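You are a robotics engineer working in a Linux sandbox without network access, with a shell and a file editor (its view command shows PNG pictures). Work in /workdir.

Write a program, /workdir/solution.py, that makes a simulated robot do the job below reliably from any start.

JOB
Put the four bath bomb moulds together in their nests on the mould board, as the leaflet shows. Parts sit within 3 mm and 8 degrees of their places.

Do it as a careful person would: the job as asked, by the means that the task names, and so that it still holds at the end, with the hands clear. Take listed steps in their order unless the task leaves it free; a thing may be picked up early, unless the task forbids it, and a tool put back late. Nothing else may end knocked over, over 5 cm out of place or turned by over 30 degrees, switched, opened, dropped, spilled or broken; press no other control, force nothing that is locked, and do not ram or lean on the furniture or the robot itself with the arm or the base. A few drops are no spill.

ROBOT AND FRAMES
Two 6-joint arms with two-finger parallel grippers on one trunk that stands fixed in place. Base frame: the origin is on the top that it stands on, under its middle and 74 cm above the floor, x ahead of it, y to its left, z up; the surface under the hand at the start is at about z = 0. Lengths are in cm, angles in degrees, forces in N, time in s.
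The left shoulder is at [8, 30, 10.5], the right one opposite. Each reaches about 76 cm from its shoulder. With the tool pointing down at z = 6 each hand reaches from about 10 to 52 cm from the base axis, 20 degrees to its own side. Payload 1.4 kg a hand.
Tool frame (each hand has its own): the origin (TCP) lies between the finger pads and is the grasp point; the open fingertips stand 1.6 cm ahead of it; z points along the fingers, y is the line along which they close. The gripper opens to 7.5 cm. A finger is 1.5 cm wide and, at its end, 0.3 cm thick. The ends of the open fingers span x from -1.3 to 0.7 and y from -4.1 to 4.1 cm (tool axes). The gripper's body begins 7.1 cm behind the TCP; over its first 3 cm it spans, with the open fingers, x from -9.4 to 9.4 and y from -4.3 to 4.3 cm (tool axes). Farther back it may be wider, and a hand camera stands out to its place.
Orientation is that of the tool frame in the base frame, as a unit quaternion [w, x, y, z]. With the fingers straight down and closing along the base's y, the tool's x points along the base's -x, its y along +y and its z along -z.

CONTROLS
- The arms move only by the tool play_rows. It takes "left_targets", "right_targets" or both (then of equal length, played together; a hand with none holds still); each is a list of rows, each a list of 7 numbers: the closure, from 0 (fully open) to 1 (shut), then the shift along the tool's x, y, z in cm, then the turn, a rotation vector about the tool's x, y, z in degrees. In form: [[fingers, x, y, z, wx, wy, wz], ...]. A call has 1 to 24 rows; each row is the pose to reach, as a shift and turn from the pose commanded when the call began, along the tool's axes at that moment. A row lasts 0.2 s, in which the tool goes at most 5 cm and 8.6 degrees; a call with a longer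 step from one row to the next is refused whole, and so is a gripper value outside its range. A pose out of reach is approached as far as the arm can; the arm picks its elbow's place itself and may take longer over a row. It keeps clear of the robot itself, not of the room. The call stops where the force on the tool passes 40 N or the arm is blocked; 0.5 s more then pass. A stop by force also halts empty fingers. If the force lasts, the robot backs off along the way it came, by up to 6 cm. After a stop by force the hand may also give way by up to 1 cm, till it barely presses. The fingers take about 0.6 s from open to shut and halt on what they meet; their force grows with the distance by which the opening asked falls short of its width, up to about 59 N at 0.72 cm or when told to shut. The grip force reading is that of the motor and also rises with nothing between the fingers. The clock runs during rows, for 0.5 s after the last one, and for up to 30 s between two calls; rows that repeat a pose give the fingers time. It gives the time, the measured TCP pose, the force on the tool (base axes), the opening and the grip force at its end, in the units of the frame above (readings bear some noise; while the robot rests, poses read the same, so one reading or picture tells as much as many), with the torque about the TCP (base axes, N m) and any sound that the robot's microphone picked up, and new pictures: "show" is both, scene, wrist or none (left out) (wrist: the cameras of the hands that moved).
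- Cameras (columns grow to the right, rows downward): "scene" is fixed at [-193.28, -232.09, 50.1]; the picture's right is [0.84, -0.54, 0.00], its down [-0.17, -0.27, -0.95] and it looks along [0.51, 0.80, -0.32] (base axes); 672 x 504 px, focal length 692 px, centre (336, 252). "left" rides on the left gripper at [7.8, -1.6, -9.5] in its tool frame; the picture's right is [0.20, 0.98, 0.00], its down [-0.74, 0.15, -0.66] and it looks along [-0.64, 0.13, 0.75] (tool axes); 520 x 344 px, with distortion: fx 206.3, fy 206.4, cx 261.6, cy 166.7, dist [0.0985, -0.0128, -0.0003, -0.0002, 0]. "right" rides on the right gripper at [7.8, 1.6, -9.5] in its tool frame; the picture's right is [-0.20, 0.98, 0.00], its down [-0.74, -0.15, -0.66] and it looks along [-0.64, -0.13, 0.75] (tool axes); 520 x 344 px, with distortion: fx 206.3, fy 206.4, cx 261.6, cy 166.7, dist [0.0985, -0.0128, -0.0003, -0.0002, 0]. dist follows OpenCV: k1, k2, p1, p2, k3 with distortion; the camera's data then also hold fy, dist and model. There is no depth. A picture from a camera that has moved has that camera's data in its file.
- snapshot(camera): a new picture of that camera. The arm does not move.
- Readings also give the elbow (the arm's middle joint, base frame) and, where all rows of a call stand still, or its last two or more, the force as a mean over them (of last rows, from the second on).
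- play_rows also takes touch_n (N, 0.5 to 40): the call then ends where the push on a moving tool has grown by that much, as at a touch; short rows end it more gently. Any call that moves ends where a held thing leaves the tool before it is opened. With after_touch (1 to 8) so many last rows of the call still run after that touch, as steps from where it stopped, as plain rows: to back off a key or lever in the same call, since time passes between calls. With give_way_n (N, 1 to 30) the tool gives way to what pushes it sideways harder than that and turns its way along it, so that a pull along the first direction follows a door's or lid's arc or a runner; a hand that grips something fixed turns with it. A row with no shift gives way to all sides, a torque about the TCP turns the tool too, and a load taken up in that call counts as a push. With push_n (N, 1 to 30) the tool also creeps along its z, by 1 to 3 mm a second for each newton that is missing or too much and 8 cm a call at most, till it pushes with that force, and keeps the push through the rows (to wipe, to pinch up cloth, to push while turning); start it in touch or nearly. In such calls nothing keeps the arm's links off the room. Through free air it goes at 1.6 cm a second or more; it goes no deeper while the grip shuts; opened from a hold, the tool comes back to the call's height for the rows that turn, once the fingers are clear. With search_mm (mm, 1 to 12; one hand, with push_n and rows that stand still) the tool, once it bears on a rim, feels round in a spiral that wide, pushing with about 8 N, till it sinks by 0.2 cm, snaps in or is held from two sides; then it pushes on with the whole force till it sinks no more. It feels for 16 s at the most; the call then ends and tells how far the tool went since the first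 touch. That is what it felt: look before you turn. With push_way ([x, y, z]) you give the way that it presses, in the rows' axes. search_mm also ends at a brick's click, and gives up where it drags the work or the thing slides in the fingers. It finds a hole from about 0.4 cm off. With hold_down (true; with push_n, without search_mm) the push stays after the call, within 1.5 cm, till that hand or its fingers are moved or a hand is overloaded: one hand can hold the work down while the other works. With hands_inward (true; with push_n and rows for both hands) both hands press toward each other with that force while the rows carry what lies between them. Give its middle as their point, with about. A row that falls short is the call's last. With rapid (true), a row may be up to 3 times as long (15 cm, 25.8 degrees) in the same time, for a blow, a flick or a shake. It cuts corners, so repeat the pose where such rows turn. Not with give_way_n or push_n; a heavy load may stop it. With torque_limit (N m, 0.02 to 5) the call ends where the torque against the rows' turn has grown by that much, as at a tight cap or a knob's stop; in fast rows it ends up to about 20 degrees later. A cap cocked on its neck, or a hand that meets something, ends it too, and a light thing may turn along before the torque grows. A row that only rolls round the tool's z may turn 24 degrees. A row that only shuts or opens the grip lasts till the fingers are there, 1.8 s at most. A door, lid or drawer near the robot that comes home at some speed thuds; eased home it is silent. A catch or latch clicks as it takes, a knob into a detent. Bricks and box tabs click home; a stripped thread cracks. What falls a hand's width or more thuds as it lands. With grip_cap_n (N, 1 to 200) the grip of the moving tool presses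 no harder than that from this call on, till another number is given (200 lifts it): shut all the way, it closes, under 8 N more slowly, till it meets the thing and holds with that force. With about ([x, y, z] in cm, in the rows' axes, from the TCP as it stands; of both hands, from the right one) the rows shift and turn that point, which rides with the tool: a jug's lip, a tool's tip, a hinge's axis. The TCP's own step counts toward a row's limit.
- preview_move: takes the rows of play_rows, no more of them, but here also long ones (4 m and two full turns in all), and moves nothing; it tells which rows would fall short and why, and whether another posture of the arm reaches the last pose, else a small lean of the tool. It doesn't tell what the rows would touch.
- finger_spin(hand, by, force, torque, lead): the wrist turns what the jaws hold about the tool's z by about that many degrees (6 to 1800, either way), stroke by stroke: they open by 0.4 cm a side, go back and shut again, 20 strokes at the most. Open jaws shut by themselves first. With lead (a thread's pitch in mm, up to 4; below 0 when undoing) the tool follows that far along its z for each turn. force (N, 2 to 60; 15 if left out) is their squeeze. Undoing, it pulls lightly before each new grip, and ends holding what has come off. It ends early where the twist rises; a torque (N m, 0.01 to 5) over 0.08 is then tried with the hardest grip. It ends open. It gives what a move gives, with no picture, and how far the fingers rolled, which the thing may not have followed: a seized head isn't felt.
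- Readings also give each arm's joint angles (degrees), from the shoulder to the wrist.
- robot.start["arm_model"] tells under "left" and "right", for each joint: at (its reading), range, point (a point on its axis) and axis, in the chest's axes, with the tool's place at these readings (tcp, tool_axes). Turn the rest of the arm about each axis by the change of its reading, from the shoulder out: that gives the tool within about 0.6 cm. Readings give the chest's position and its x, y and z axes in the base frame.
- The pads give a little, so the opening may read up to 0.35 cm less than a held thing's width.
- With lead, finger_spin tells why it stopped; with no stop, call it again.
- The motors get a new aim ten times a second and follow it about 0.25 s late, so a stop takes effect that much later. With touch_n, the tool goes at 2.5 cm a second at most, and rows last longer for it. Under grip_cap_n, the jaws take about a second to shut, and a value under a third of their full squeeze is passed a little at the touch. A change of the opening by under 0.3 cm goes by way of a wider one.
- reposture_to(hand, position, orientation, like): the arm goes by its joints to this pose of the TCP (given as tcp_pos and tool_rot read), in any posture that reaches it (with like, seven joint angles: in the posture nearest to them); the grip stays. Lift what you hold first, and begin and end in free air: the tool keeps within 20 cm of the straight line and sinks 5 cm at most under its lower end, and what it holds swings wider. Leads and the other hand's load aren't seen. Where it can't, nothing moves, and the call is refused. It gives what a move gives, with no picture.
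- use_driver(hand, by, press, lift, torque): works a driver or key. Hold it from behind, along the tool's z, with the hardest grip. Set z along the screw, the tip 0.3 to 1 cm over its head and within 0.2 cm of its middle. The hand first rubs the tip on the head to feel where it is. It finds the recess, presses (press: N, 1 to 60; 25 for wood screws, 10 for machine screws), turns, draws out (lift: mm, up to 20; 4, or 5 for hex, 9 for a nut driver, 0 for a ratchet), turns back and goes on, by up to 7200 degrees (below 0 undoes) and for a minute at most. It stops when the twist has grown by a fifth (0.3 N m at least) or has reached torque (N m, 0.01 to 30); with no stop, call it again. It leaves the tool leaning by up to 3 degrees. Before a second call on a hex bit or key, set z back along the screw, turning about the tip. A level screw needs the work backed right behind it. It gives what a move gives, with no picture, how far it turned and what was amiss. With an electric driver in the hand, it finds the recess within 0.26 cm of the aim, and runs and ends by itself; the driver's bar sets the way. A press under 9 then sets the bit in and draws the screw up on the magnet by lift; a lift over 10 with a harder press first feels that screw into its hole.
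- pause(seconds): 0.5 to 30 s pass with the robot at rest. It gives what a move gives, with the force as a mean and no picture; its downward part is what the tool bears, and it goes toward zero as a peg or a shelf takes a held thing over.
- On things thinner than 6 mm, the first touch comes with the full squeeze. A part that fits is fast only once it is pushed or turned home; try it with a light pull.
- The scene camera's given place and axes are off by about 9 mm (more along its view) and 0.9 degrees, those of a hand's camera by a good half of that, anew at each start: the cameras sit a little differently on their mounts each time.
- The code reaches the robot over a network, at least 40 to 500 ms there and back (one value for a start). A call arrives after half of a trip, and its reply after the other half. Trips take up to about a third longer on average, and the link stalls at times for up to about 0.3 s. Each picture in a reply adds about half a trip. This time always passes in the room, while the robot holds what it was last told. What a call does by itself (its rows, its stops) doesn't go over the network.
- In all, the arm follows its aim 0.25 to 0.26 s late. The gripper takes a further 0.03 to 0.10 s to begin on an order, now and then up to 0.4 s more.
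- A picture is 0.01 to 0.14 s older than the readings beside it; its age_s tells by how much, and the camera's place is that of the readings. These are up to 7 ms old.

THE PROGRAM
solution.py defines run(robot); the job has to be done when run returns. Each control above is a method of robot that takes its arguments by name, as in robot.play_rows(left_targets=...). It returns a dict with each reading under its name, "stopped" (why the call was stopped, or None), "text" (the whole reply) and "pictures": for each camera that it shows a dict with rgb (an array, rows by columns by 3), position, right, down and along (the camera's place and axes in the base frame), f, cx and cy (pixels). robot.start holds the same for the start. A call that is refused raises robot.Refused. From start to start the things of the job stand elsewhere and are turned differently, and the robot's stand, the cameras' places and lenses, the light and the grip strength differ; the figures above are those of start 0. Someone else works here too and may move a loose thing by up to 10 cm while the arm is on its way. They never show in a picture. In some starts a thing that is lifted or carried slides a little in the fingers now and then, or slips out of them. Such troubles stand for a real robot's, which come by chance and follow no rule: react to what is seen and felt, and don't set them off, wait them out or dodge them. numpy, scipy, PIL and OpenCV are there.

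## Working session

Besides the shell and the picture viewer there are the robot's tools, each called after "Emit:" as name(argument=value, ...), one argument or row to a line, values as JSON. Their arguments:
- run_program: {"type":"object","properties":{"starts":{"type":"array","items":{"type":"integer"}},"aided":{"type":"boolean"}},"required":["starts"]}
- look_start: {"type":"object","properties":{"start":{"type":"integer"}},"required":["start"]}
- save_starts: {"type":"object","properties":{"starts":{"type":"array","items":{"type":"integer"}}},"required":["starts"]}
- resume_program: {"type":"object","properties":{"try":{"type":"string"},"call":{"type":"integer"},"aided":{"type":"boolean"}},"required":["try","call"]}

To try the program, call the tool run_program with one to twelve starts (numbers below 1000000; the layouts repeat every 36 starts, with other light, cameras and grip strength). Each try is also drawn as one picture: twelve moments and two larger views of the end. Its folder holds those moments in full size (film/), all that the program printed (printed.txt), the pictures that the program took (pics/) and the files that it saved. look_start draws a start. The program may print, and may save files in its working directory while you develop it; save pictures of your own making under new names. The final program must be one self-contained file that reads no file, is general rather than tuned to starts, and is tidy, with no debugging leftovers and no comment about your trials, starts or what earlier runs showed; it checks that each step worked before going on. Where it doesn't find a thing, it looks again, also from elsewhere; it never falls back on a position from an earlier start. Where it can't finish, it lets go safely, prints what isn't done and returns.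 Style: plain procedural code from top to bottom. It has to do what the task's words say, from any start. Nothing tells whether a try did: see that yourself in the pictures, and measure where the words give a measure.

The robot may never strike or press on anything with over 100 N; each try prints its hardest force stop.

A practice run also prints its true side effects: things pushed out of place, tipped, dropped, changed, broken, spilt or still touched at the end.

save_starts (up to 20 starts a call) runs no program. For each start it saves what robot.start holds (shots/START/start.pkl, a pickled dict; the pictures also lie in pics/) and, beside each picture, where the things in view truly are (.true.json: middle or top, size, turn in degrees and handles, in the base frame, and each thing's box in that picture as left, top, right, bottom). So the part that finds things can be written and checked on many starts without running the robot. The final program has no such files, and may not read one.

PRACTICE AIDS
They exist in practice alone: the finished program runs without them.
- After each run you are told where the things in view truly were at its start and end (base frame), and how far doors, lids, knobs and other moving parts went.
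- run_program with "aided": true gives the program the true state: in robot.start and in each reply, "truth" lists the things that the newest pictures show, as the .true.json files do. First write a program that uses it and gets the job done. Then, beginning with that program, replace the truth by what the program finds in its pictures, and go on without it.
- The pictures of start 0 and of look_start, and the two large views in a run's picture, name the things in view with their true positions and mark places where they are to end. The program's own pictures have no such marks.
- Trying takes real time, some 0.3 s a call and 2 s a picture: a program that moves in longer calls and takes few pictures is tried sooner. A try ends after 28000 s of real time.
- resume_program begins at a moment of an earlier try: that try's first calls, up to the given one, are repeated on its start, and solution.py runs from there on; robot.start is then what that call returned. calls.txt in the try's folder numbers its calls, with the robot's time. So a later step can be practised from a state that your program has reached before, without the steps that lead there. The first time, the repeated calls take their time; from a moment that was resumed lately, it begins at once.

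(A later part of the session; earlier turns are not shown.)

```bash
cd /workdir && cat mk.sh && wc -l src/*.py core.py solution.py && cat src/a_base.py
```

```text
#!/bin/bash
cd /workdir
cat src/a_base.py src/b_see.py src/c_move.py src/d_job.py > core.py
cat core.py src/z_dev.py > solution.py
python3 -c "import solution"
   389 src/a_base.py
   661 src/b_see.py
   469 src/c_move.py
   548 src/d_job.py
   168 src/z_dev.py
  2067 core.py
  2235 solution.py
  6537 total
"""Put the four bath bomb moulds together in their nests on the mould board.

The hand cameras find the board, the leaflet and the parts. One Kalman filter, fed by
fitting the known shapes to the picture edges, holds where they are and how each arm's
readings are off. Each part is lined up with its place by sight, lowered and checked.
Lengths are in cm, angles in radians, poses are 4 x 4 matrices.
"""
import re
from contextlib import suppress
from itertools import product
from types import SimpleNamespace as Record

import cv2
import numpy as np
from numpy import radians as rad
from scipy.spatial import ConvexHull
from scipy.spatial.transform import Rotation

HANDS = ("left", "right")
ORDER = ("star base", "heart base", "star sleeve", "heart sleeve", "hexagon cup", "round cup",
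         "hexagon plunger", "round plunger", "star plunger", "heart plunger")

# The moulds, as seen from above with the board upright as in the leaflet.
HEART_HALF = np.array([(0.177, -2.159), (2.181, 0.138), (2.396, 0.754), (2.297, 1.414),
                       (1.873, 1.923), (1.241, 2.159), (0.569, 2.026)])
NEST = {"heart": (-4.31, 4.225), "star": (4.31, 4.3), "round": (-4.31, -4.035), "hexagon": (4.32, -4.015)}
SYMMETRY = {"heart": 1, "star": 5, "round": 12, "hexagon": 6}
HUE = {"heart": (-24, 15), "star": (46, 20), "round": (184, 22), "hexagon": (-98, 22)}
HEIGHT = {"base": 1.4, "sleeve": 4.4, "cup": 4.4, "plunger": 5.4}
BOARD_TOP, RIM_TOP, TRAY_FLOOR = 1.2, 1.7, 0.4

# The coloured drawings on the leaflet: to the left of its middle, and up along its face.
LEAFLET_TILT = rad(30)
DRAWINGS = {
    "heart": [(1.5, 26.9), (-8.8, 26.9), (6.1, 22.9), (-4.2, 22.8), (16.4, 9.3), (4.1, 11.1), (-10.3, 9.9)],
    "star": [(5.7, 26.9), (-4.8, 26.9), (2.9, 22.0), (-7.5, 21.8), (13.1, 8.5), (-0.9, 9.8), (-15.4, 9.8)],
    "round": [(-19.2, 26.9), (-13.2, 21.0), (17.6, 6.6), (5.9, 7.6), (-10.3, 4.8)],
    "hexagon": [(-15.1, 26.9), (-16.6, 20.2), (14.3, 5.8), (1.0, 6.4), (-15.4, 4.8)]}

# The arm and the gripper. A finger's y is counted outward from its pad.
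UPPER_ARM, FOREARM, FOREARM_BEND, WRIST = 26.4, np.hypot(24.5, 6.0), np.arctan2(6.0, 24.5), 7.41
TOOL_OFFSET = np.array([4.4, 0.0, 16.63])
DOWN = np.diag([-1.0, 1.0, -1.0])
JOINT_LOW, JOINT_HIGH = rad([-135, -80, 20, -88, -88, -118]), rad([135, 118, 172, 88, 88, 118])
FRICTION = rad([0.12, 0.33, 0.27, 0.2, 0.25, 0.22])
FULL_OPENING, GRIP_FORCE = 7.5, 45
LEANS = (-35, -28, -20, -10, 0, 7, 14, 21, 28, 35, 42)
SIDE_LEANS = (-150, -138, -110, -90, -77, -69, -62, -55, -45, 45, 55, 65, 73, 80, 90, 110, 140, 152)
RELEASE_TILTS = ((0, 0), (12, 0.7), (21, 1.4), (30, 2.5), (90, 10), (107, 11))
FINGER_EDGES = (([(0.666, 0.416, 0.935), (0.62, 0.787, -1.065), (0.68, 2.162, -4.565)], 1),
                ([(-1.036, 0.031, 0.935), (-2.833, 0.119, -1.065), (-4.924, 0.269, -3.365)], -1))
FINGER_HULL = np.array([(0.8, -0.03, 1.8), (-0.6, -0.03, 1.8), (0.8, 0.45, 1.8), (-0.6, 0.45, 1.8),
                        (0.8, -0.03, -7), (0.8, 3.0, -5.5), (-5.3, -0.03, -3.3), (-9.6, -0.03, -6),
                        (-9.6, 3.0, -6)])
FINGER_POINTS = np.array([(0.66, 0.3, 1.6), (-0.45, 0.3, 1.6), (0.65, 0.6, 0), (-1.8, 0.4, 0.1),
                          (0.65, 1.2, -2), (-3.3, 0.6, -1.6), (0.68, 2.2, -4.5), (-4.9, 1.0, -3.4),
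                          (-7.2, 1.8, -4.6), (0.68, 2.3, -6), (-4.4, 2.3, -5.4), (-9.4, 2.3, -5.6),
                          (-9.4, 0, -5.6), (-1.9, 2.3, -5.2), (-6.9, 2.3, -5.5), (-1.6, 1.5, -3)])
BODY_BALLS = np.array([(-7.4, 2.3, -8, 2.1), (-7.4, -2.3, -8, 2.1), (-1.3, 2.3, -8, 2.1),
                       (-1.3, -2.3, -8, 2.1), (-4.4, 0, -12, 3.2), (3, 0, -11, 1.5)])

# What the filter holds for an arm: joint offsets, sag, tool offset and a passing wobble.
WOBBLE = np.r_[[0.1] * 3, rad([0.3] * 3)]
ARM_SPREAD = np.r_[rad([2.5] * 6), rad([0.8] * 3), [0.2] * 3, rad([0.4] * 3), WOBBLE]


class Trouble(Exception):
    """A step did not work out."""


class Lost(Trouble):
    """A thing is no longer where it was."""


class Missing(Trouble):
    """A search for a thing came to nothing."""


class NoWay(Trouble):
    """There is no clear path to a pose."""


# ---------------------------------------------------------------- poses

def turn(axis, angle):
    """Rotation matrices about a coordinate axis."""
    R = np.zeros(np.shape(angle) + (3, 3))
    i, j = (axis + 1) % 3, (axis + 2) % 3
    R[..., axis, axis] = 1
    R[..., i, i] = R[..., j, j] = np.cos(angle)
    R[..., j, i], R[..., i, j] = np.sin(angle), -np.sin(angle)
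    return R


def vector(*parts):
    return np.stack(np.broadcast_arrays(*parts), -1)


def pose(R=np.eye(3), t=(0, 0, 0)):
    T = np.zeros(np.broadcast_shapes(np.shape(R)[:-2], np.shape(t)[:-1]) + (4, 4))
    T[..., :3, :3], T[..., :3, 3], T[..., 3, 3] = R, t, 1
    return T


def flat(x, y, z, yaw=0.0):
    return pose(turn(2, yaw), vector(x, y, z))


def inv(T):
    return np.linalg.inv(T)


def apply(T, points):
    return np.asarray(points) @ np.swapaxes(T[..., :3, :3], -1, -2) + T[..., None, :3, 3]


def nudge(d):
    """The pose of a shift and a rotation vector."""
    d = np.array(d, float)
    R = Rotation.from_rotvec(d[..., 3:].reshape(-1, 3)).as_matrix()
    return pose(R.reshape(d.shape[:-1] + (3, 3)), d[..., :3])


def twist(T):
    """The shift and the rotation vector of a pose."""
    turned = Rotation.from_matrix(T[..., :3, :3].reshape(-1, 3, 3)).as_rotvec()
    return np.concatenate([T[..., :3, 3], turned.reshape(T.shape[:-2] + (3,))], -1)


def adjoint(T):
    """Maps a small nudge before T to the same nudge after T."""
    back = inv(T)
    R = back[:3, :3]
    return np.block([[R, np.cross(back[:3, 3], R.T).T], [np.zeros((3, 3)), R]])


def wrap(angle, period=2 * np.pi):
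    return (angle + period / 2) % period - period / 2


def yaw_of(T):
    return np.arctan2(T[..., 1, 0], T[..., 0, 0])


def tilt_of(T):
    return np.arccos(np.clip(T[..., 2, 2], -1, 1))


def length(v):
    return np.linalg.norm(v, axis=-1)


# ---------------------------------------------------------------- shapes

def normals(outline):
    side = np.roll(outline, -1, 0) - outline
    return side[:, ::-1] * [1, -1] / length(side)[:, None]


def grow(outline, by):
    n = normals(outline)
    m = np.roll(n, 1, 0)
    return outline + by * (n + m) / (1 + (n * m).sum(1))[:, None]


def polygon(radius, corners):
    a = np.arange(corners) * 2 * np.pi / corners
    return radius * vector(np.cos(a), np.sin(a))


def outline_of(family):
    if family == "heart":
        return np.vstack([HEART_HALF, [(0, 1.486)], HEART_HALF[::-1] * [-1, 1]])
    if family == "star":
        ray = np.array([(2.395, -0.256), (2.395, 0.256), (1.21, 0.879)])
        return np.vstack([ray @ turn(2, rad(90 + 72 * k))[:2, :2].T for k in range(5)])
    return polygon(2.349, 24) if family == "round" else polygon(2.499, 6)


def prisms_of(name):
    """A thing as prisms: outer outline, inner outline or None, bottom, top, and the bevels there."""
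    if name == "board":
        return [(grow(outline_of(f), 0.8) + at, grow(outline_of(f), 0.46) + at, BOARD_TOP, RIM_TOP, 0, 0.09)
                for f, at in NEST.items()]
    family, kind = name.split()
    outline = outline_of(family)
    if kind == "base":
        return [(grow(outline, 0.03), None, 0, HEIGHT[kind], 0.16, 0.16)]
    if kind == "plunger":
        at = (0, 0.13 if family == "heart" else 0)
        return [(grow(outline, 0.03), None, 0, 1.8, 0.05, 0.12), (polygon(0.9, 16) + at, None, 1.8, 3.93, 0, 0),
                (polygon(1.26, 16) + at, None, 3.93, HEIGHT[kind], 0.1, 0.1)]
    outer, inner, floor = grow(outline, 0.4), grow(outline, 0.1), HEIGHT["base"]
    if kind == "sleeve":
        return [(outer, inner, 0, HEIGHT[kind], 0.03, 0.06)]
    return [(outer, None, 0, floor, 0.03, None), (outer, inner, floor, HEIGHT[kind], None, 0.06)]


def walls_of(prisms, fat=0.0):
    walls = []
    for k, (outer, inner, low, high, *_) in enumerate(prisms):
        for ring in [grow(outer, fat)] + ([] if inner is None else [grow(inner, -fat)]):
            walls += [(*a, *b, low, high + fat, k) for a, b in zip(ring, np.roll(ring, -1, 0))]
    return np.array(walls)


def make_shape(name):
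    """Points along a thing's edges, each with its direction, its two faces' normals and its bevel."""
    prisms, rows = prisms_of(name), []
    for outer, inner, low, high, low_bevel, high_bevel in prisms:
        for ring in [outer] + ([] if inner is None else [inner[::-1]]):
            faces = np.c_[normals(ring), np.zeros(len(ring))]
            for i, (a, b) in enumerate(zip(ring, np.roll(ring, -1, 0))):
                edges = [((*a, low), (*b, low), (0, 0, -1), low_bevel),
                         ((*a, high), (*b, high), (0, 0, 1), high_bevel)]
                if ring is outer and np.cross(faces[i - 1], faces[i])[2] > 0:
                    edges.append(((*a, low), (*a, high), faces[i - 1], 0))
                for start, end, other, bevel in (edge for edge in edges if edge[3] is not None):
                    way = np.subtract(end, start)
                    count = max(1, round(length(way) / 0.3))
                    rows += [(start + way * (k + 0.5) / count, way / length(way), faces[i], other,
                              (bevel, inner is not None, ring is not outer)) for k in range(count)]
    points, ways, face, other, notes = np.array(rows, float).transpose(1, 0, 2)
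    return Record(prisms=prisms, points=points, ways=ways, face=face, other=other, bevel=notes[:, :1],
                  thin=notes[:, 1] > 0, hollow=notes[:, 2] > 0,
                  walls=walls_of(prisms), fat_walls=walls_of(prisms, 0.12))


SHAPES = {name: make_shape(name) for name in ("board",) + ORDER}


def family_of(name):
    return name.split()[0]


def kind_of(name):
    return name.split()[-1]


def kin_of(name):
    return [other for other in ORDER if family_of(other) == family_of(name)]


def period_of(name):
    return 2 * np.pi / SYMMETRY.get(family_of(name), 1)


def middle_of(name):
    return flat(0, 0, HEIGHT[kind_of(name)] / 2)


def flips_of(name):
    """Bases and sleeves are the same either way up."""
    over = middle_of(name) @ pose(turn(1, np.pi)) @ inv(middle_of(name))
    return [np.eye(4)] + [over] * (kind_of(name) in ("base", "sleeve"))


def holder_of(name):
    """The part that another one goes over or into, if any."""
    family, kind = name.split()
    tube = family + (" sleeve" if family + " sleeve" in ORDER else " cup")
    return {"sleeve": family + " base", "plunger": tube}.get(kind)


def seat_of(name):
    """A part's place in the board's frame, and how high above it the part begins to engage."""
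    rest, entry = 0, HEIGHT["base"] if kind_of(name) == "sleeve" else RIM_TOP - BOARD_TOP
    if kind_of(name) == "plunger":
        rest, entry = HEIGHT["base"], HEIGHT["sleeve"] - HEIGHT["base"]
    return flat(*NEST[family_of(name)], BOARD_TOP + rest), entry


def hidden_by_walls(walls, eye, points):
    """Which points have a solid made of these walls between them and the eye."""
    d = eye - points
    side = walls[:, 2:4] - walls[:, :2]
    ax, ay = walls[:, 0] - points[:, :1], walls[:, 1] - points[:, 1:2]
    den = d[:, :1] * side[:, 1] - d[:, 1:2] * side[:, 0] + 1e-12
    t, s = (ax * side[:, 1] - ay * side[:, 0]) / den, (ax * d[:, 1:2] - ay * d[:, :1]) / den
    z, meets, near = points[:, 2:] + t * d[:, 2:], (s >= 0) & (s < 1), 0.03 / length(d)
    hidden = (meets & (t > near[:, None]) & (t < 1) & (z > walls[:, 4]) & (z < walls[:, 5])).any(1)
    for k in np.unique(walls[:, 6]):
        own = walls[:, 6] == k
        for level in walls[own][0, 4:6]:
            cap = (level - points[:, 2]) / (d[:, 2] + 1e-12)
            inside = (meets[:, own] & (t[:, own] > cap[:, None])).sum(1) % 2 == 1
            hidden |= (cap > near) & (cap < 1) & inside
    return hidden


def hidden_by_hull(corners, eye, points):
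    """Which points have the convex hull of these corners between them and the eye."""
    planes = ConvexHull(corners).equations
    start = planes[:, :3] @ eye + planes[:, 3]
    rate = (points - eye) @ planes[:, :3].T + 1e-12
    t = -start / rate
    return np.where(rate < 0, t, 0).max(1) < np.where(rate > 0, t, 1).min(1)


def box_corners(low, high):
    return np.array(list(product(*zip(low, high))), float)


def on_fingers(points, opening):
    """Points given for one finger, on both fingers in the tool frame."""
    one = points + vector(0, np.divide(opening, 2), 0)[..., None, :]
    return np.concatenate([one, one * (1, -1, 1)], -2)


def hidden_by_gripper(opening, eye, points):
    hulls = np.split(on_fingers(FINGER_HULL, opening), 2) + [box_corners((-10, -5, -20), (1, 5, -5.6))]
    return np.any([hidden_by_hull(hull, eye, points) for hull in hulls], 0)


def leaflet_boxes():
    """The leaflet's prop, its card and the press beside it, as convex corner sets in the leaflet's frame."""
    prop = [(x, y, z) for y in (-17, 17) for x, z in ((0, 0), (15.3, 26.5), (19.6, 26.5), (19.6, 0))]
    card = [(x + back, y, z) for y in (-21, 21) for x, z in ((0, 0), (15.3, 26.5)) for back in (0, 1.8)]
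    return [np.array(prop), np.array(card), box_corners((-8.4, 43, 0), (13, 150, 8)),
            box_corners((-2, 41.5, 0), (10, 150, 29))]


# ---------------------------------------------------------------- the arms

def hand_pose(position, yaw, lean):
    """Fingers down and closing level, leaning forward, with the camera looking along yaw."""
    return pose(turn(2, yaw) @ turn(1, -np.asarray(lean)) @ DOWN, position)


def arm_points(arm, q):
    """Shoulder, elbow, wrist joint and roll centre, and the tool's pose, for joint angles."""
    swing, shoulder, elbow, wrist, side, roll = np.moveaxis(q, -1, 0)

    def along(pitch):
        return vector(np.sin(pitch) * np.cos(swing), np.sin(pitch) * np.sin(swing), np.cos(pitch))

    points = [arm.base + 2 * along(np.pi / 2)]
    for link, pitch in ((UPPER_ARM, shoulder), (FOREARM, shoulder + elbow - FOREARM_BEND),
                        (WRIST, shoulder + elbow + wrist)):
        points.append(points[-1] + link * along(pitch))
    R = turn(2, swing) @ turn(1, pitch - np.pi) @ turn(0, side) @ turn(2, roll) @ DOWN
    return points, pose(R, points[-1] + R @ TOOL_OFFSET)


def forward(arm, q):
    return arm_points(arm, q)[1]


def inverse(arm, T):
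    """Joint angles for tool poses. Out of reach, the elbow comes out beyond its limit."""
    R = T[..., :3, :3]
    centre = T[..., :3, 3] - R @ TOOL_OFFSET - arm.base
    swing = np.arctan2(centre[..., 1], centre[..., 0])
    M = turn(2, -swing) @ R @ DOWN
    pitch = np.arctan2(M[..., 0, 2], M[..., 2, 2]) + np.pi
    out = length(centre[..., :2]) - 2 - WRIST * np.sin(pitch)
    up = centre[..., 2] - WRIST * np.cos(pitch)
    bend = np.arccos(np.clip((out ** 2 + up ** 2 - UPPER_ARM ** 2 - FOREARM ** 2)
                             / (2 * UPPER_ARM * FOREARM), -1, 1))
    shoulder = np.arctan2(out, up) - np.arctan2(FOREARM * np.sin(bend), UPPER_ARM + FOREARM * np.cos(bend))
    elbow = bend + FOREARM_BEND
    return vector(swing, shoulder, elbow, pitch - shoulder - elbow,
                  -np.arcsin(np.clip(M[..., 1, 2], -1, 1)), np.arctan2(M[..., 1, 0], M[..., 1, 1]))


def joint_error(arm, q, errors):
    """How far the joints stand from their readings: fixed offsets, and sag under the hand's weight."""
    points, T = arm_points(arm, q)
    weight = apply(T, [(-4, 0, -15)])[..., 0, :]
    outward = vector(np.cos(q[..., 0]), np.sin(q[..., 0]), 0)
    levers = vector(*[((weight - p) * outward).sum(-1) / 30 for p in points[:3]])
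    sag = errors[..., 6:9] * levers
    return errors[..., :6] + vector(0, sag[..., 0], sag[..., 1], sag[..., 2], 0, 0)


def true_tool(arm, q, errors):
    """Where the tool truly is at these joint readings."""
    return forward(arm, q + joint_error(arm, q, errors)) @ nudge(errors[..., 9:15] + errors[..., 15:21])


def joints_for(S, arm, T):
    """The joint readings at which the tool truly is at T."""
    errors = S.state[arm.slot]
    q = inverse(arm, T @ inv(nudge(errors[9:15] + errors[15:21])))
    return q - joint_error(arm, q - errors[:6], errors)


def tool_now(S, arm):
    return true_tool(arm, arm.q, S.state[arm.slot])
```

```bash
cd /workdir && cat src/c_move.py
```

```text
# ---------------------------------------------------------------- keeping clear

def arm_balls(arm, q, opening):
    """Balls that cover the hand and, after those, the arm: centres, radii and how many are the hand's."""
    (shoulder, elbow, wrist, centre), T = arm_points(arm, q)
    body = np.vstack([BODY_BALLS, (*arm.mount[:3, 3], 2.0)])
    pitch = q[..., 1:4].sum(-1)
    motor = vector(-np.cos(pitch) * np.cos(q[..., 0]), -np.cos(pitch) * np.sin(q[..., 0]), np.sin(pitch))
    links = [centre, centre + 3 * motor, centre + 6.5 * motor, wrist, (2 * wrist + elbow) / 3,
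             (wrist + 2 * elbow) / 3, elbow, (elbow + shoulder) / 2]
    points = [apply(T, on_fingers(FINGER_POINTS, opening)), apply(T, body[:, :3]), np.stack(links, -2)]
    radii = np.r_[np.zeros(2 * len(FINGER_POINTS)), body[:, 3], 3.3, 3.3, 3.3, 3.8, 3.8, 3.8, 5, 4.5]
    return np.concatenate(points, -2), radii, len(radii) - len(links)


def posts_of(S, name):
    """Upright cylinders that cover a part: x, y, radius, top."""
    T, height = where(S, name), HEIGHT[kind_of(name)]
    if tilt_of(T) > 0.2:
        x, y, z = apply(T, [(0, 0, height / 2)])[0]
        return [(x, y, 3.8, z + 3)]
    x, y, z = T[:3, 3]
    if kind_of(name) == "plunger":
        return [(x, y, 2.5, z + 1.6), (x, y, 1.35, z + height)]
    return [(x, y, 2.5 if kind_of(name) == "base" else 2.9, z + height)]


def post_gaps(points, posts):
    x, y, radius, top = np.transpose(posts)
    out = np.hypot(points[..., :1] - x, points[..., 1:2] - y) - radius
    up = points[..., 2:] - top
    return (np.hypot(np.maximum(out, 0), np.maximum(up, 0)) + np.minimum(np.maximum(out, up), 0)).min(-1)


def hull_gaps(points, corners):
    planes = ConvexHull(corners).equations
    return (points @ planes[:, :3].T + planes[:, 3]).max(-1)


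def load_points(name):
    """Points round the bottom and the top of a part."""
    top = 1.3 if kind_of(name) == "plunger" else 2.8
    return np.vstack([np.c_[polygon(2.8, 10), np.zeros(10)], np.c_[polygon(top, 6), [HEIGHT[kind_of(name)]] * 6]])


def body_gaps(S, arm, points, on_hand):
    """How far points of an arm are from the mast and the feet of the arms."""
    posts = [(-0.5, 0, 3.5, 99), (-0.9, 0, 7, 4.6), (*S.arms[HANDS[arm.hand == "left"]].base[:2], 8, 16)]
    own = post_gaps(points, [(*arm.base[:2], 6, 15)]) + 99 * (np.arange(points.shape[-2]) >= on_hand)
    return np.minimum(post_gaps(points, posts), own)


def clearance(S, arm, q, opening, skip=(), load=None, other_parked=True):
    """The room left, beyond a safe margin, at these true joint angles; and the lowest point's height."""
    points, radii, on_hand = arm_balls(arm, q, opening)
    floor = np.full(len(radii), 1.0)
    floor[[0, 1, len(FINGER_POINTS), len(FINGER_POINTS) + 1]] = -1.0
    if load is not None:
        points = np.concatenate([apply(forward(arm, q), load), points], -2)
        radii, floor = np.r_[np.zeros(len(load)), radii], np.r_[np.full(len(load), -1.0), floor]
        on_hand += len(load)
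    other = S.arms[HANDS[arm.hand == "left"]]
    gaps = [points[..., 2] - floor, (body_gaps(S, arm, points, on_hand) + radii + 1.2) / 2]
    posts = [post for name, thing in S.things.items() if name != "board" and name not in skip
             and thing.on not in HANDS for post in posts_of(S, name)]
    if posts:
        gaps.append(post_gaps(points, posts) - 0.5)
    if "board" not in skip:
        gaps.append(hull_gaps(points, apply(where(S, "board"), box_corners((-9, -9, -5), (9, 9, RIM_TOP)))) - 0.2)
    gaps += [(hull_gaps(points, apply(S.leaflet, corners)) + radii) / 2 - 0.15 for corners in leaflet_boxes()]
    gaps.append(S.leaflet[0, 3] + 22 - points[..., 0])
    other_q = inverse(other, from_polar(other, home_of(other))) if other_parked else other.q
    centres, sizes, _ = arm_balls(other, other_q, other.opening)
    for centre, size in zip(centres[-15:], sizes[-15:]):
        gaps.append(length(points - centre) - size - 4)
    return (np.min(gaps, 0) - radii).min(-1) + S.slack, (points[..., 2] - radii).min(-1)


def joint_room(q):
    return np.minimum(q - JOINT_LOW, JOINT_HIGH - q).min(-1)


def pose_costs(S, arm, T, opening, skip=()):
    """How awkward tool poses are; infinite where out of reach or too near to anything."""
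    q = inverse(arm, T)
    room = joint_room(q - S.state[arm.slot][:6]) - rad(1)
    costs, ok = np.full(room.shape, np.inf), room > 0
    if ok.any():
        gap = clearance(S, arm, q[ok], np.broadcast_to(opening, ok.shape)[ok], skip)[0]
        costs[ok] = np.where(gap > 0, 3 * np.exp(-np.maximum(gap, 0) / 0.55) + 1.5 * np.exp(-room[ok] / rad(4))
                             + 0.05 * q[ok][:, 5] ** 2 + 0.3 * q[ok][:, 4] ** 2, np.inf)
    return costs


# ---------------------------------------------------------------- moving

def to_polar(arm, T):
    """A tool pose about the arm's axis: bearing, radius, height, yaw, lean, bank and outward tilt."""
    x, y, _ = T[:3, 3] - arm.base
    bearing = np.arctan2(y, x)
    yaw, pitch, bank = Rotation.from_matrix(turn(2, -bearing) @ T[:3, :3] @ DOWN).as_euler("ZYX")
    return np.array([bearing, np.hypot(x, y), T[2, 3], yaw, -pitch, bank, 0])


def from_polar(arm, polar):
    bearing, radius, z, yaw, lean, bank, tilt = np.moveaxis(np.asarray(polar, float), -1, 0)
    R = turn(2, bearing) @ turn(1, -tilt) @ turn(2, yaw) @ turn(1, -lean) @ turn(0, bank) @ DOWN
    return pose(R, vector(arm.base[0] + radius * np.cos(bearing), arm.base[1] + radius * np.sin(bearing), z))


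def polar_gap(a, b):
    return length((b - a) * [(a[1] + b[1]) / 2, 1, 1, 12, 15, 15, 15])


def path_through(arm, corners):
    legs = [np.linspace(a, b, int(polar_gap(a, b) / 1.5) + 2)[1:] for a, b in zip(corners, corners[1:])]
    return from_polar(arm, np.vstack([corners[:1]] + legs))


def rows_for(arm, poses):
    steps = twist(inv(forward(arm, arm.aim)) @ poses)
    for before, turned in zip(steps[:, 3:], steps[1:, 3:]):
        if length(turned - before) > np.pi:
            turned *= 1 - 2 * np.pi / length(turned)
    rows = np.c_[np.full(len(steps), arm.closure), steps[:, :3], np.degrees(steps[:, 3:])]
    return {arm.hand + "_targets": rows.tolist()}


def kept_from(S, arm, q):
    """Which of these joint commands the robot's own guard would cut short. It is asked only near its body."""
    q = q[np.linspace(0, len(q) - 1, min(len(q), 24)).round().astype(int)]
    points, radii, on_hand = arm_balls(arm, q, arm.opening)
    short = None
    if (body_gaps(S, arm, points, on_hand) - radii).min() < 3:
        try:
            short = re.search(r"fall short: row ([\d, ]+)", S.robot.preview_move(**rows_for(arm, forward(arm, q)))["text"])
        except S.robot.Refused:
            pass
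    return np.isin(np.arange(1, len(q) + 1), list(map(int, re.findall(r"\d+", short[1]))) if short else [])


def clear_paths(S, arm, goal, opening):
    """Paths to a goal that keep clear: first the shortest that are high enough to pass over any part."""
    a, b = to_polar(arm, tool_now(S, arm)), to_polar(arm, goal)
    load = apply(own_pose(S, arm.held), load_points(arm.held)) if arm.held else None
    random, routes, others = np.random.default_rng(0), [[a, b]], []
    for k in range(500):
        height, radius, tilt = random.uniform((8, 18, -0.3), (20, 55, 0.4))
        vias = np.array([a, b])
        vias[:, 1] = np.clip(vias[:, 1], min(radius, 22), radius)
        vias[:, 2] = np.maximum(vias[:, 2], height)
        vias[:, 6] = max(tilt, 0) * (k % 3 > 0)
        if k % 2:
            vias += random.normal(0, (0.15, 3, 1.5, 0.2, 0.1, 0, 0), (2, 7))
        routes.append([a, *vias, b])
    for route in sorted(routes, key=lambda route: sum(map(polar_gap, route, route[1:]))):
        path = path_through(arm, route)
        q = inverse(arm, path)
        room = joint_room(q - S.state[arm.slot][:6])
        if room.min() < min(room[0], room[-1], rad(2)) - 0.005:
            continue
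        gap, lowest = clearance(S, arm, q, opening, load=load, other_parked=False)
        way = np.r_[0, np.cumsum(length(np.diff(path[:, :3, 3], axis=0)))]
        spare = gap - np.minimum(1.2, np.minimum(gap[0] + 0.15 * way, gap[-1] + 0.15 * (way[-1] - way)))
        aside = [length(path[:, :2, 3] - path[end, :2, 3]) for end in (0, -1)]
        above = lowest - np.minimum(7, np.minimum(lowest[0] + 0.6 * aside[0], lowest[-1] + 0.6 * aside[1]))
        if spare.min() > -0.2 and above.min() > -1:
            yield path
        elif spare.min() > -0.2 or gap.min() > min(gap[0], gap[-1], 0) - 0.1:
            others.append((min(spare.min(), -0.2) + 0.1 * min(above.min(), 0), path))
    yield from (path for _, path in sorted(others, key=lambda other: -other[0]))


def plan_path(S, arm, goal, opening, onward=()):
    """A clear path to a goal that the robot's guard lets the arm follow, and go on from to further poses."""
    for _, path in zip(range(12), clear_paths(S, arm, goal, opening)):
        short = kept_from(S, arm, joints_for(S, arm, np.array([*path[1:], *onward])) + arm.sag)
        if not short.any():
            return path
        if short[-1]:
            break
    raise NoWay("there is no clear way for the %s arm" % arm.hand)


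def play(S, arm, poses, **options):
    """Play commanded poses as rows. A stop is trouble."""
    try:
        reply = S.robot.play_rows(**rows_for(arm, poses), **options)
    except S.robot.Refused as refusal:
        raise Trouble("a move was refused: %s" % refusal)
    take_readings(arm, reply)
    arm.aim = inverse(arm, poses[-1])
    if reply["stopped"] or "out of reach" in reply["text"]:
        arm.aim, arm.in_step = arm.q, False
        raise Trouble("the %s arm stopped: %s" % (arm.hand, reply["stopped"] or "it fell short"))
    return reply


def get_in_step(S, arm):
    """Go to a pose given outright, so that the commanded pose is known again."""
    T = raised(forward(arm, arm.aim), 0.3)
    x, y, z, w = Rotation.from_matrix(T[:3, :3]).as_quat()
    try:
        take_readings(arm, S.robot.reposture_to(hand=arm.hand, position=T[:3, 3].tolist(), orientation=[w, x, y, z]))
    except S.robot.Refused:
        return
    arm.aim, arm.in_step = inverse(arm, T), True


def stand(S, arm, **options):
    return play(S, arm, forward(arm, arm.aim)[None], **options)


def look(S, arm):
    return make_view(arm, stand(S, arm, show="wrist")["pictures"][arm.hand])


def set_opening(S, arm, opening):
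    arm.closure = float(np.clip(1 - opening / FULL_OPENING, 0, 1))
    stand(S, arm, grip_cap_n=GRIP_FORCE)


def drag(motion):
    """How far the command has to lead the joints against their friction in this motion."""
    return FRICTION * np.tanh(motion / rad(0.15))


def note_sag(arm, motion, trust):
    """What the joints trail their command by, beyond friction, is sag under their load."""
    arm.sag = np.clip(arm.sag + trust * (arm.aim - arm.q - drag(motion) - arm.sag), -rad(2), rad(2))


def follow(S, arm, path):
    """Run along true tool poses, starting and ending each call gently."""
    q = np.clip(joints_for(S, arm, path) + arm.sag, JOINT_LOW, JOINT_HIGH)
    q += (arm.aim - q[0]) * np.linspace(1, 0, len(q))[:, None]
    steps = twist(inv(forward(arm, q[:-1])) @ forward(arm, q[1:]))
    effort = np.r_[0, np.cumsum(np.maximum(length(steps[:, :3]) / 2.6, length(steps[:, 3:]) / rad(5.2)) + 1e-6)]
    marks = np.linspace(0, effort[-1], int(effort[-1] / 21) + 2)
    for start, end in zip(marks, marks[1:]):
        s = np.linspace(0, 1, int(end - start) + 4)[1:]
        at = start + (end - start) * s * s * (3 - 2 * s)
        play(S, arm, forward(arm, vector(*[np.interp(at, effort, angles) for angles in q.T])))
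    note_sag(arm, q[-1] - q[-2], 0.8)


def swing_to(S, arm, polar):
    follow(S, arm, path_through(arm, [to_polar(arm, tool_now(S, arm)), np.array(polar, float)]))


def home_of(arm):
    return np.array([rad(55) * np.sign(arm.base[1]), 22, 19, 0, rad(20), 0, 0])


def park(S, arm):
    if polar_gap(to_polar(arm, tool_now(S, arm)), home_of(arm)) > 5:
        follow(S, arm, plan_path(S, arm, from_polar(arm, home_of(arm)), arm.opening))


def travel(S, arm, goal, opening=None, onward=()):
    """Take an arm to a pose, with the other arm out of its way and, if given, a new opening."""
    park(S, S.arms[HANDS[arm.hand == "left"]])
    fade_wobble(S, arm, joints_for(S, arm, goal))
    path = plan_path(S, arm, goal, opening or arm.opening, onward)
    if opening and abs(opening - arm.opening) > 0.1:
        set_opening(S, arm, opening)
    follow(S, arm, path)
    if not arm.in_step:
        get_in_step(S, arm)


def creep(S, arm, goal, tolerance, tries, point=np.eye(4), free=True):
    """Bring a point that rides with the tool straight to a pose close by, making up for sag and friction."""
    wanted = joints_for(S, arm, goal @ inv(point))
    if joint_room(wanted) < -rad(2):
        raise Trouble("the %s arm is at the end of its reach" % arm.hand)
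    for _ in range(tries):
        q, start, end = arm.q, forward(arm, arm.q), forward(arm, wanted)
        step = twist(inv(start) @ end)
        if max(length(((end - start) @ point)[:3, 3] * (1, 1, 0.5)), 4 * length(step[3:])) < tolerance:
            break
        count = min(21, int(max(length(step[:3]) / 0.7, length(step[3:]) / rad(3))) + 1)
        path = inverse(arm, start @ nudge(np.minimum(np.arange(count + 2) / count, 1)[:, None] * step))
        path = np.clip(path + arm.sag + drag(wanted - q), JOINT_LOW, JOINT_HIGH)[count == 1:]
        if count > 1 and kept_from(S, arm, path).any():
            raise Trouble("the %s arm would come too near the robot's body" % arm.hand)
        play(S, arm, forward(arm, path))
        note_sag(arm, arm.q - q, 0.4 * free)


def raised(T, height):
    return pose(t=vector(0, 0, height)) @ T


# ---------------------------------------------------------------- looking round

def sweep(S, arm, bearings, lean):
    """Pictures from a ring so near to the arm's own axis that nothing on the table reaches it."""
    for bearing in bearings:
        swing_to(S, arm, (rad(bearing) * np.sign(arm.base[1]), 22, 19, 0, rad(lean), 0, 0))
        S.views.append(look(S, arm))
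    swing_to(S, arm, home_of(arm))


def survey(S):
    """Find the board and the leaflet, and with them the errors of both arms and their cameras."""
    for arm in S.arms.values():
        swing_to(S, arm, np.r_[to_polar(arm, tool_now(S, arm))[0], home_of(arm)[1:]])
        get_in_step(S, arm)
        swing_to(S, arm, home_of(arm))
    for bearings, lean in (((45, 15, -15, -45, -70), 15), ((30, 0, -30, -58), 28), ((30, 0, -30, -58), 10)):
        for arm in S.arms.values():
            sweep(S, arm, bearings, lean)
            views = [view for view in S.views if view.arm is arm]
            if len(views) == len(bearings):
                fit_mount(arm, views)
                for view in views:
                    view.free = ~gripper_mask(arm, view.opening)
        if sum(find_board(S, view) for view in S.views) and find_leaflet(S, S.views):
            return
        S.things = {}
    raise Trouble("the board or the leaflet is not to be seen")


def viewpoints(S, arm, spots):
    """Clear poses to look from, and how well each shows each spot."""
    grid = np.meshgrid(rad(np.arange(-100, 101, 20)), (20, 28, 36, 44), (13, 18), rad([-95, -50, 0, 50, 95]),
                       rad([-15, 5, 25]), 0, 0)
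    poses = from_polar(arm, np.reshape(grid, (7, -1)).T)
    poses = poses[pose_costs(S, arm, poses, FULL_OPENING) < 0.7]
    cameras = poses @ arm.mount
    seen = apply(inv(cameras), spots)
    uv = pixels(arm.lens, seen)
    room = cv2.distanceTransform(np.pad(~gripper_mask(arm, FULL_OPENING), 1).astype(np.uint8), cv2.DIST_L2, 3)
    whole = (seen[..., 2] > 1) & (sample(room, uv) > 3.5 * arm.lens.focal[0] / np.maximum(seen[..., 2], 1))
    steep = (cameras[:, 2:3, 3] - spots[:, 2]) / length(seen)
    return poses, whole * np.clip((55 - length(seen)) / 25, 0, 1) * np.clip((steep - 0.25) / 0.3, 0, 1)


def search(S, spots, interest, found, most):
    """Look from one place after another, at what is of most interest, until found(view) says so."""
    options = {hand: viewpoints(S, arm, spots) for hand, arm in S.arms.items()}
    interest = np.array(interest, float)
    for _ in range(most):
        gains = {}
        for hand, (poses, shows) in options.items():
            far = length(twist(inv(tool_now(S, S.arms[hand])) @ poses) * [1, 1, 1, 10, 10, 10])
            gains[hand] = shows @ interest / (1 + far / 150)
        hand = max(gains, key=lambda hand: gains[hand].max(initial=0))
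        if gains[hand].max(initial=0) == 0:
            break
        k, (poses, shows) = gains[hand].argmax(), options[hand]
        interest *= 1 - 0.85 * shows[k]
        shows[length(twist(inv(poses[k]) @ poses) * [1, 1, 1, 10, 10, 10]) < 9] = 0
        try:
            travel(S, S.arms[hand], poses[k], None if S.arms[hand].held else FULL_OPENING)
        except Trouble:
            continue
        S.views.append(look(S, S.arms[hand]))
        if found(S.views[-1]):
            return True
    return False


def table_spots(S):
    """A grid over the part of the table that belongs to the job."""
    x, y = np.reshape(np.meshgrid(np.arange(-40, 18, 3), np.arange(-54, 49, 3)), (2, -1))
    spots = apply(S.leaflet, vector(x, y, 2.0))
    outside = np.min([hull_gaps(spots, apply(S.leaflet, corners)) for corners in leaflet_boxes()], 0) > 1
    return spots[outside & (post_gaps(spots, [(0, 0, 6, 9)] + [(*arm.base[:2], 6, 9) for arm in S.arms.values()]) > 0)]


def examine(S, name, blob):
    """Look at a stray patch of a part's colour from several sides. Tells whether it is that part."""
    options = [(arm, *viewpoints(S, arm, blob.at[None])) for arm in S.arms.values()]
    arm, poses, shows = max(options, key=lambda option: option[2].sum() * (1 + (option[0] is blob.view.arm)))
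    ways = (poses @ arm.mount)[:, :3, 3] - blob.at
    worth = shows[:, 0] * np.clip(22 / length(ways), 0, 1)
    ways /= length(ways)[:, None]
    blobs = []
    for _ in range(6):
        if len(blobs) == 4 or worth.max(initial=0) == 0:
            break
        k = worth.argmax()
        worth *= np.minimum(length(ways - ways[k]), 1)
        with suppress(Trouble):
            travel(S, arm, poses[k], FULL_OPENING)
            seen = find_stray(S, look(S, arm), name, blob.at)
            if seen is None or length(seen.at - blob.at) > 9:
                worth *= 0.5 * bool(blobs)
            else:
                blobs.append(seen)
    return len(blobs) > 1 and find_stance(S, blobs, name)


def search_parts(S):
    """Look for upright parts where the pictures so far showed the table least well."""
    spots = table_spots(S)
    interest = np.prod([1 - 0.7 * shown_in(S, view, spots) for view in S.views], 0)

    def found(view):
        find_parts(S, view, ORDER, 0.85)
        return all(name in S.things for name in ORDER)

    search(S, spots, interest, found, 12)


def search_part(S, name):
    """Look for a part, however it lies: first about where it was last seen, then all over the table."""
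    spots, examined = table_spots(S), []
    last = where(S, name)[:3, 3] if name in S.things else where(S, "board")[:3, 3]
    interest = 1 + 60 * np.exp(-(length(spots - last) / 11) ** 2) * (name in S.things)
    S.things.pop(name, None)
    S.lost.discard(name)
    if sum(failed[0] == name for failed in S.failed) > 1:
        S.astray.add(name)

    def found(view):
        if len(examined) > 1:
            S.astray.discard(name)
        if name in find_parts(S, view, ORDER, 0.85) or find_in_seat(S, view, name):
            return True
        blob = find_stray(S, view, name, last)
        if blob is None or blob.reach > 42 or length(spots - blob.at).min() > 7:
            return False
        if len(examined) > 5 or sum(length(blob.at - spot) < 6 for spot in examined) > 1:
            return False
        examined.append(blob.at)
        return examine(S, name, blob)

    if not search(S, spots, interest, found, 22):
        raise Missing("the %s is not to be seen" % name)


def search_board(S):
    """Look for the board about where it was last seen, then farther off."""
    spots = table_spots(S)
    interest = 0.02 + np.exp(-(length(spots - where(S, "board")[:3, 3]) / 13) ** 2)
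    if not search(S, spots, interest, lambda view: find_board(S, view), 14):
        raise Missing("the board is not to be seen")
    S.lost.discard("board")


def shown_in(S, view, spots):
    seen = apply(inv(camera_pose(S, view)), spots)
    free = cv2.erode(view.free.astype(np.uint8), np.ones((41, 41)), borderValue=0)
    return (seen[:, 2] > 1) & (length(seen) < 42) & (sample(free, pixels(view.arm.lens, seen)[None])[0] > 0)


def study_board(S):
    """Look at the board from several sides with each arm, which shows the arms' errors."""
    spots = apply(where(S, "board"), [(*at, RIM_TOP) for at in NEST.values()])
    for arm in S.arms.values():
        poses, shows = viewpoints(S, arm, spots)
        q, visited = inverse(arm, poses), [view.q for view in S.views if view.arm is arm]
        for _ in range(3):
            novelty = np.min([length((q - other) * [2, 2, 2, 1.5, 1.5, 0.7]) for other in visited], 0)
            worth = np.minimum(novelty, 1.5) * np.maximum(shows.sum(1) - 2.2, 0)
            if worth.max(initial=0) > 0:
                visited.append(q[worth.argmax()])
                try:
                    travel(S, arm, poses[worth.argmax()])
                except Trouble:
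                    continue
                S.views.append(look(S, arm))
                find_board(S, S.views[-1])
    find_leaflet(S, S.views)
```

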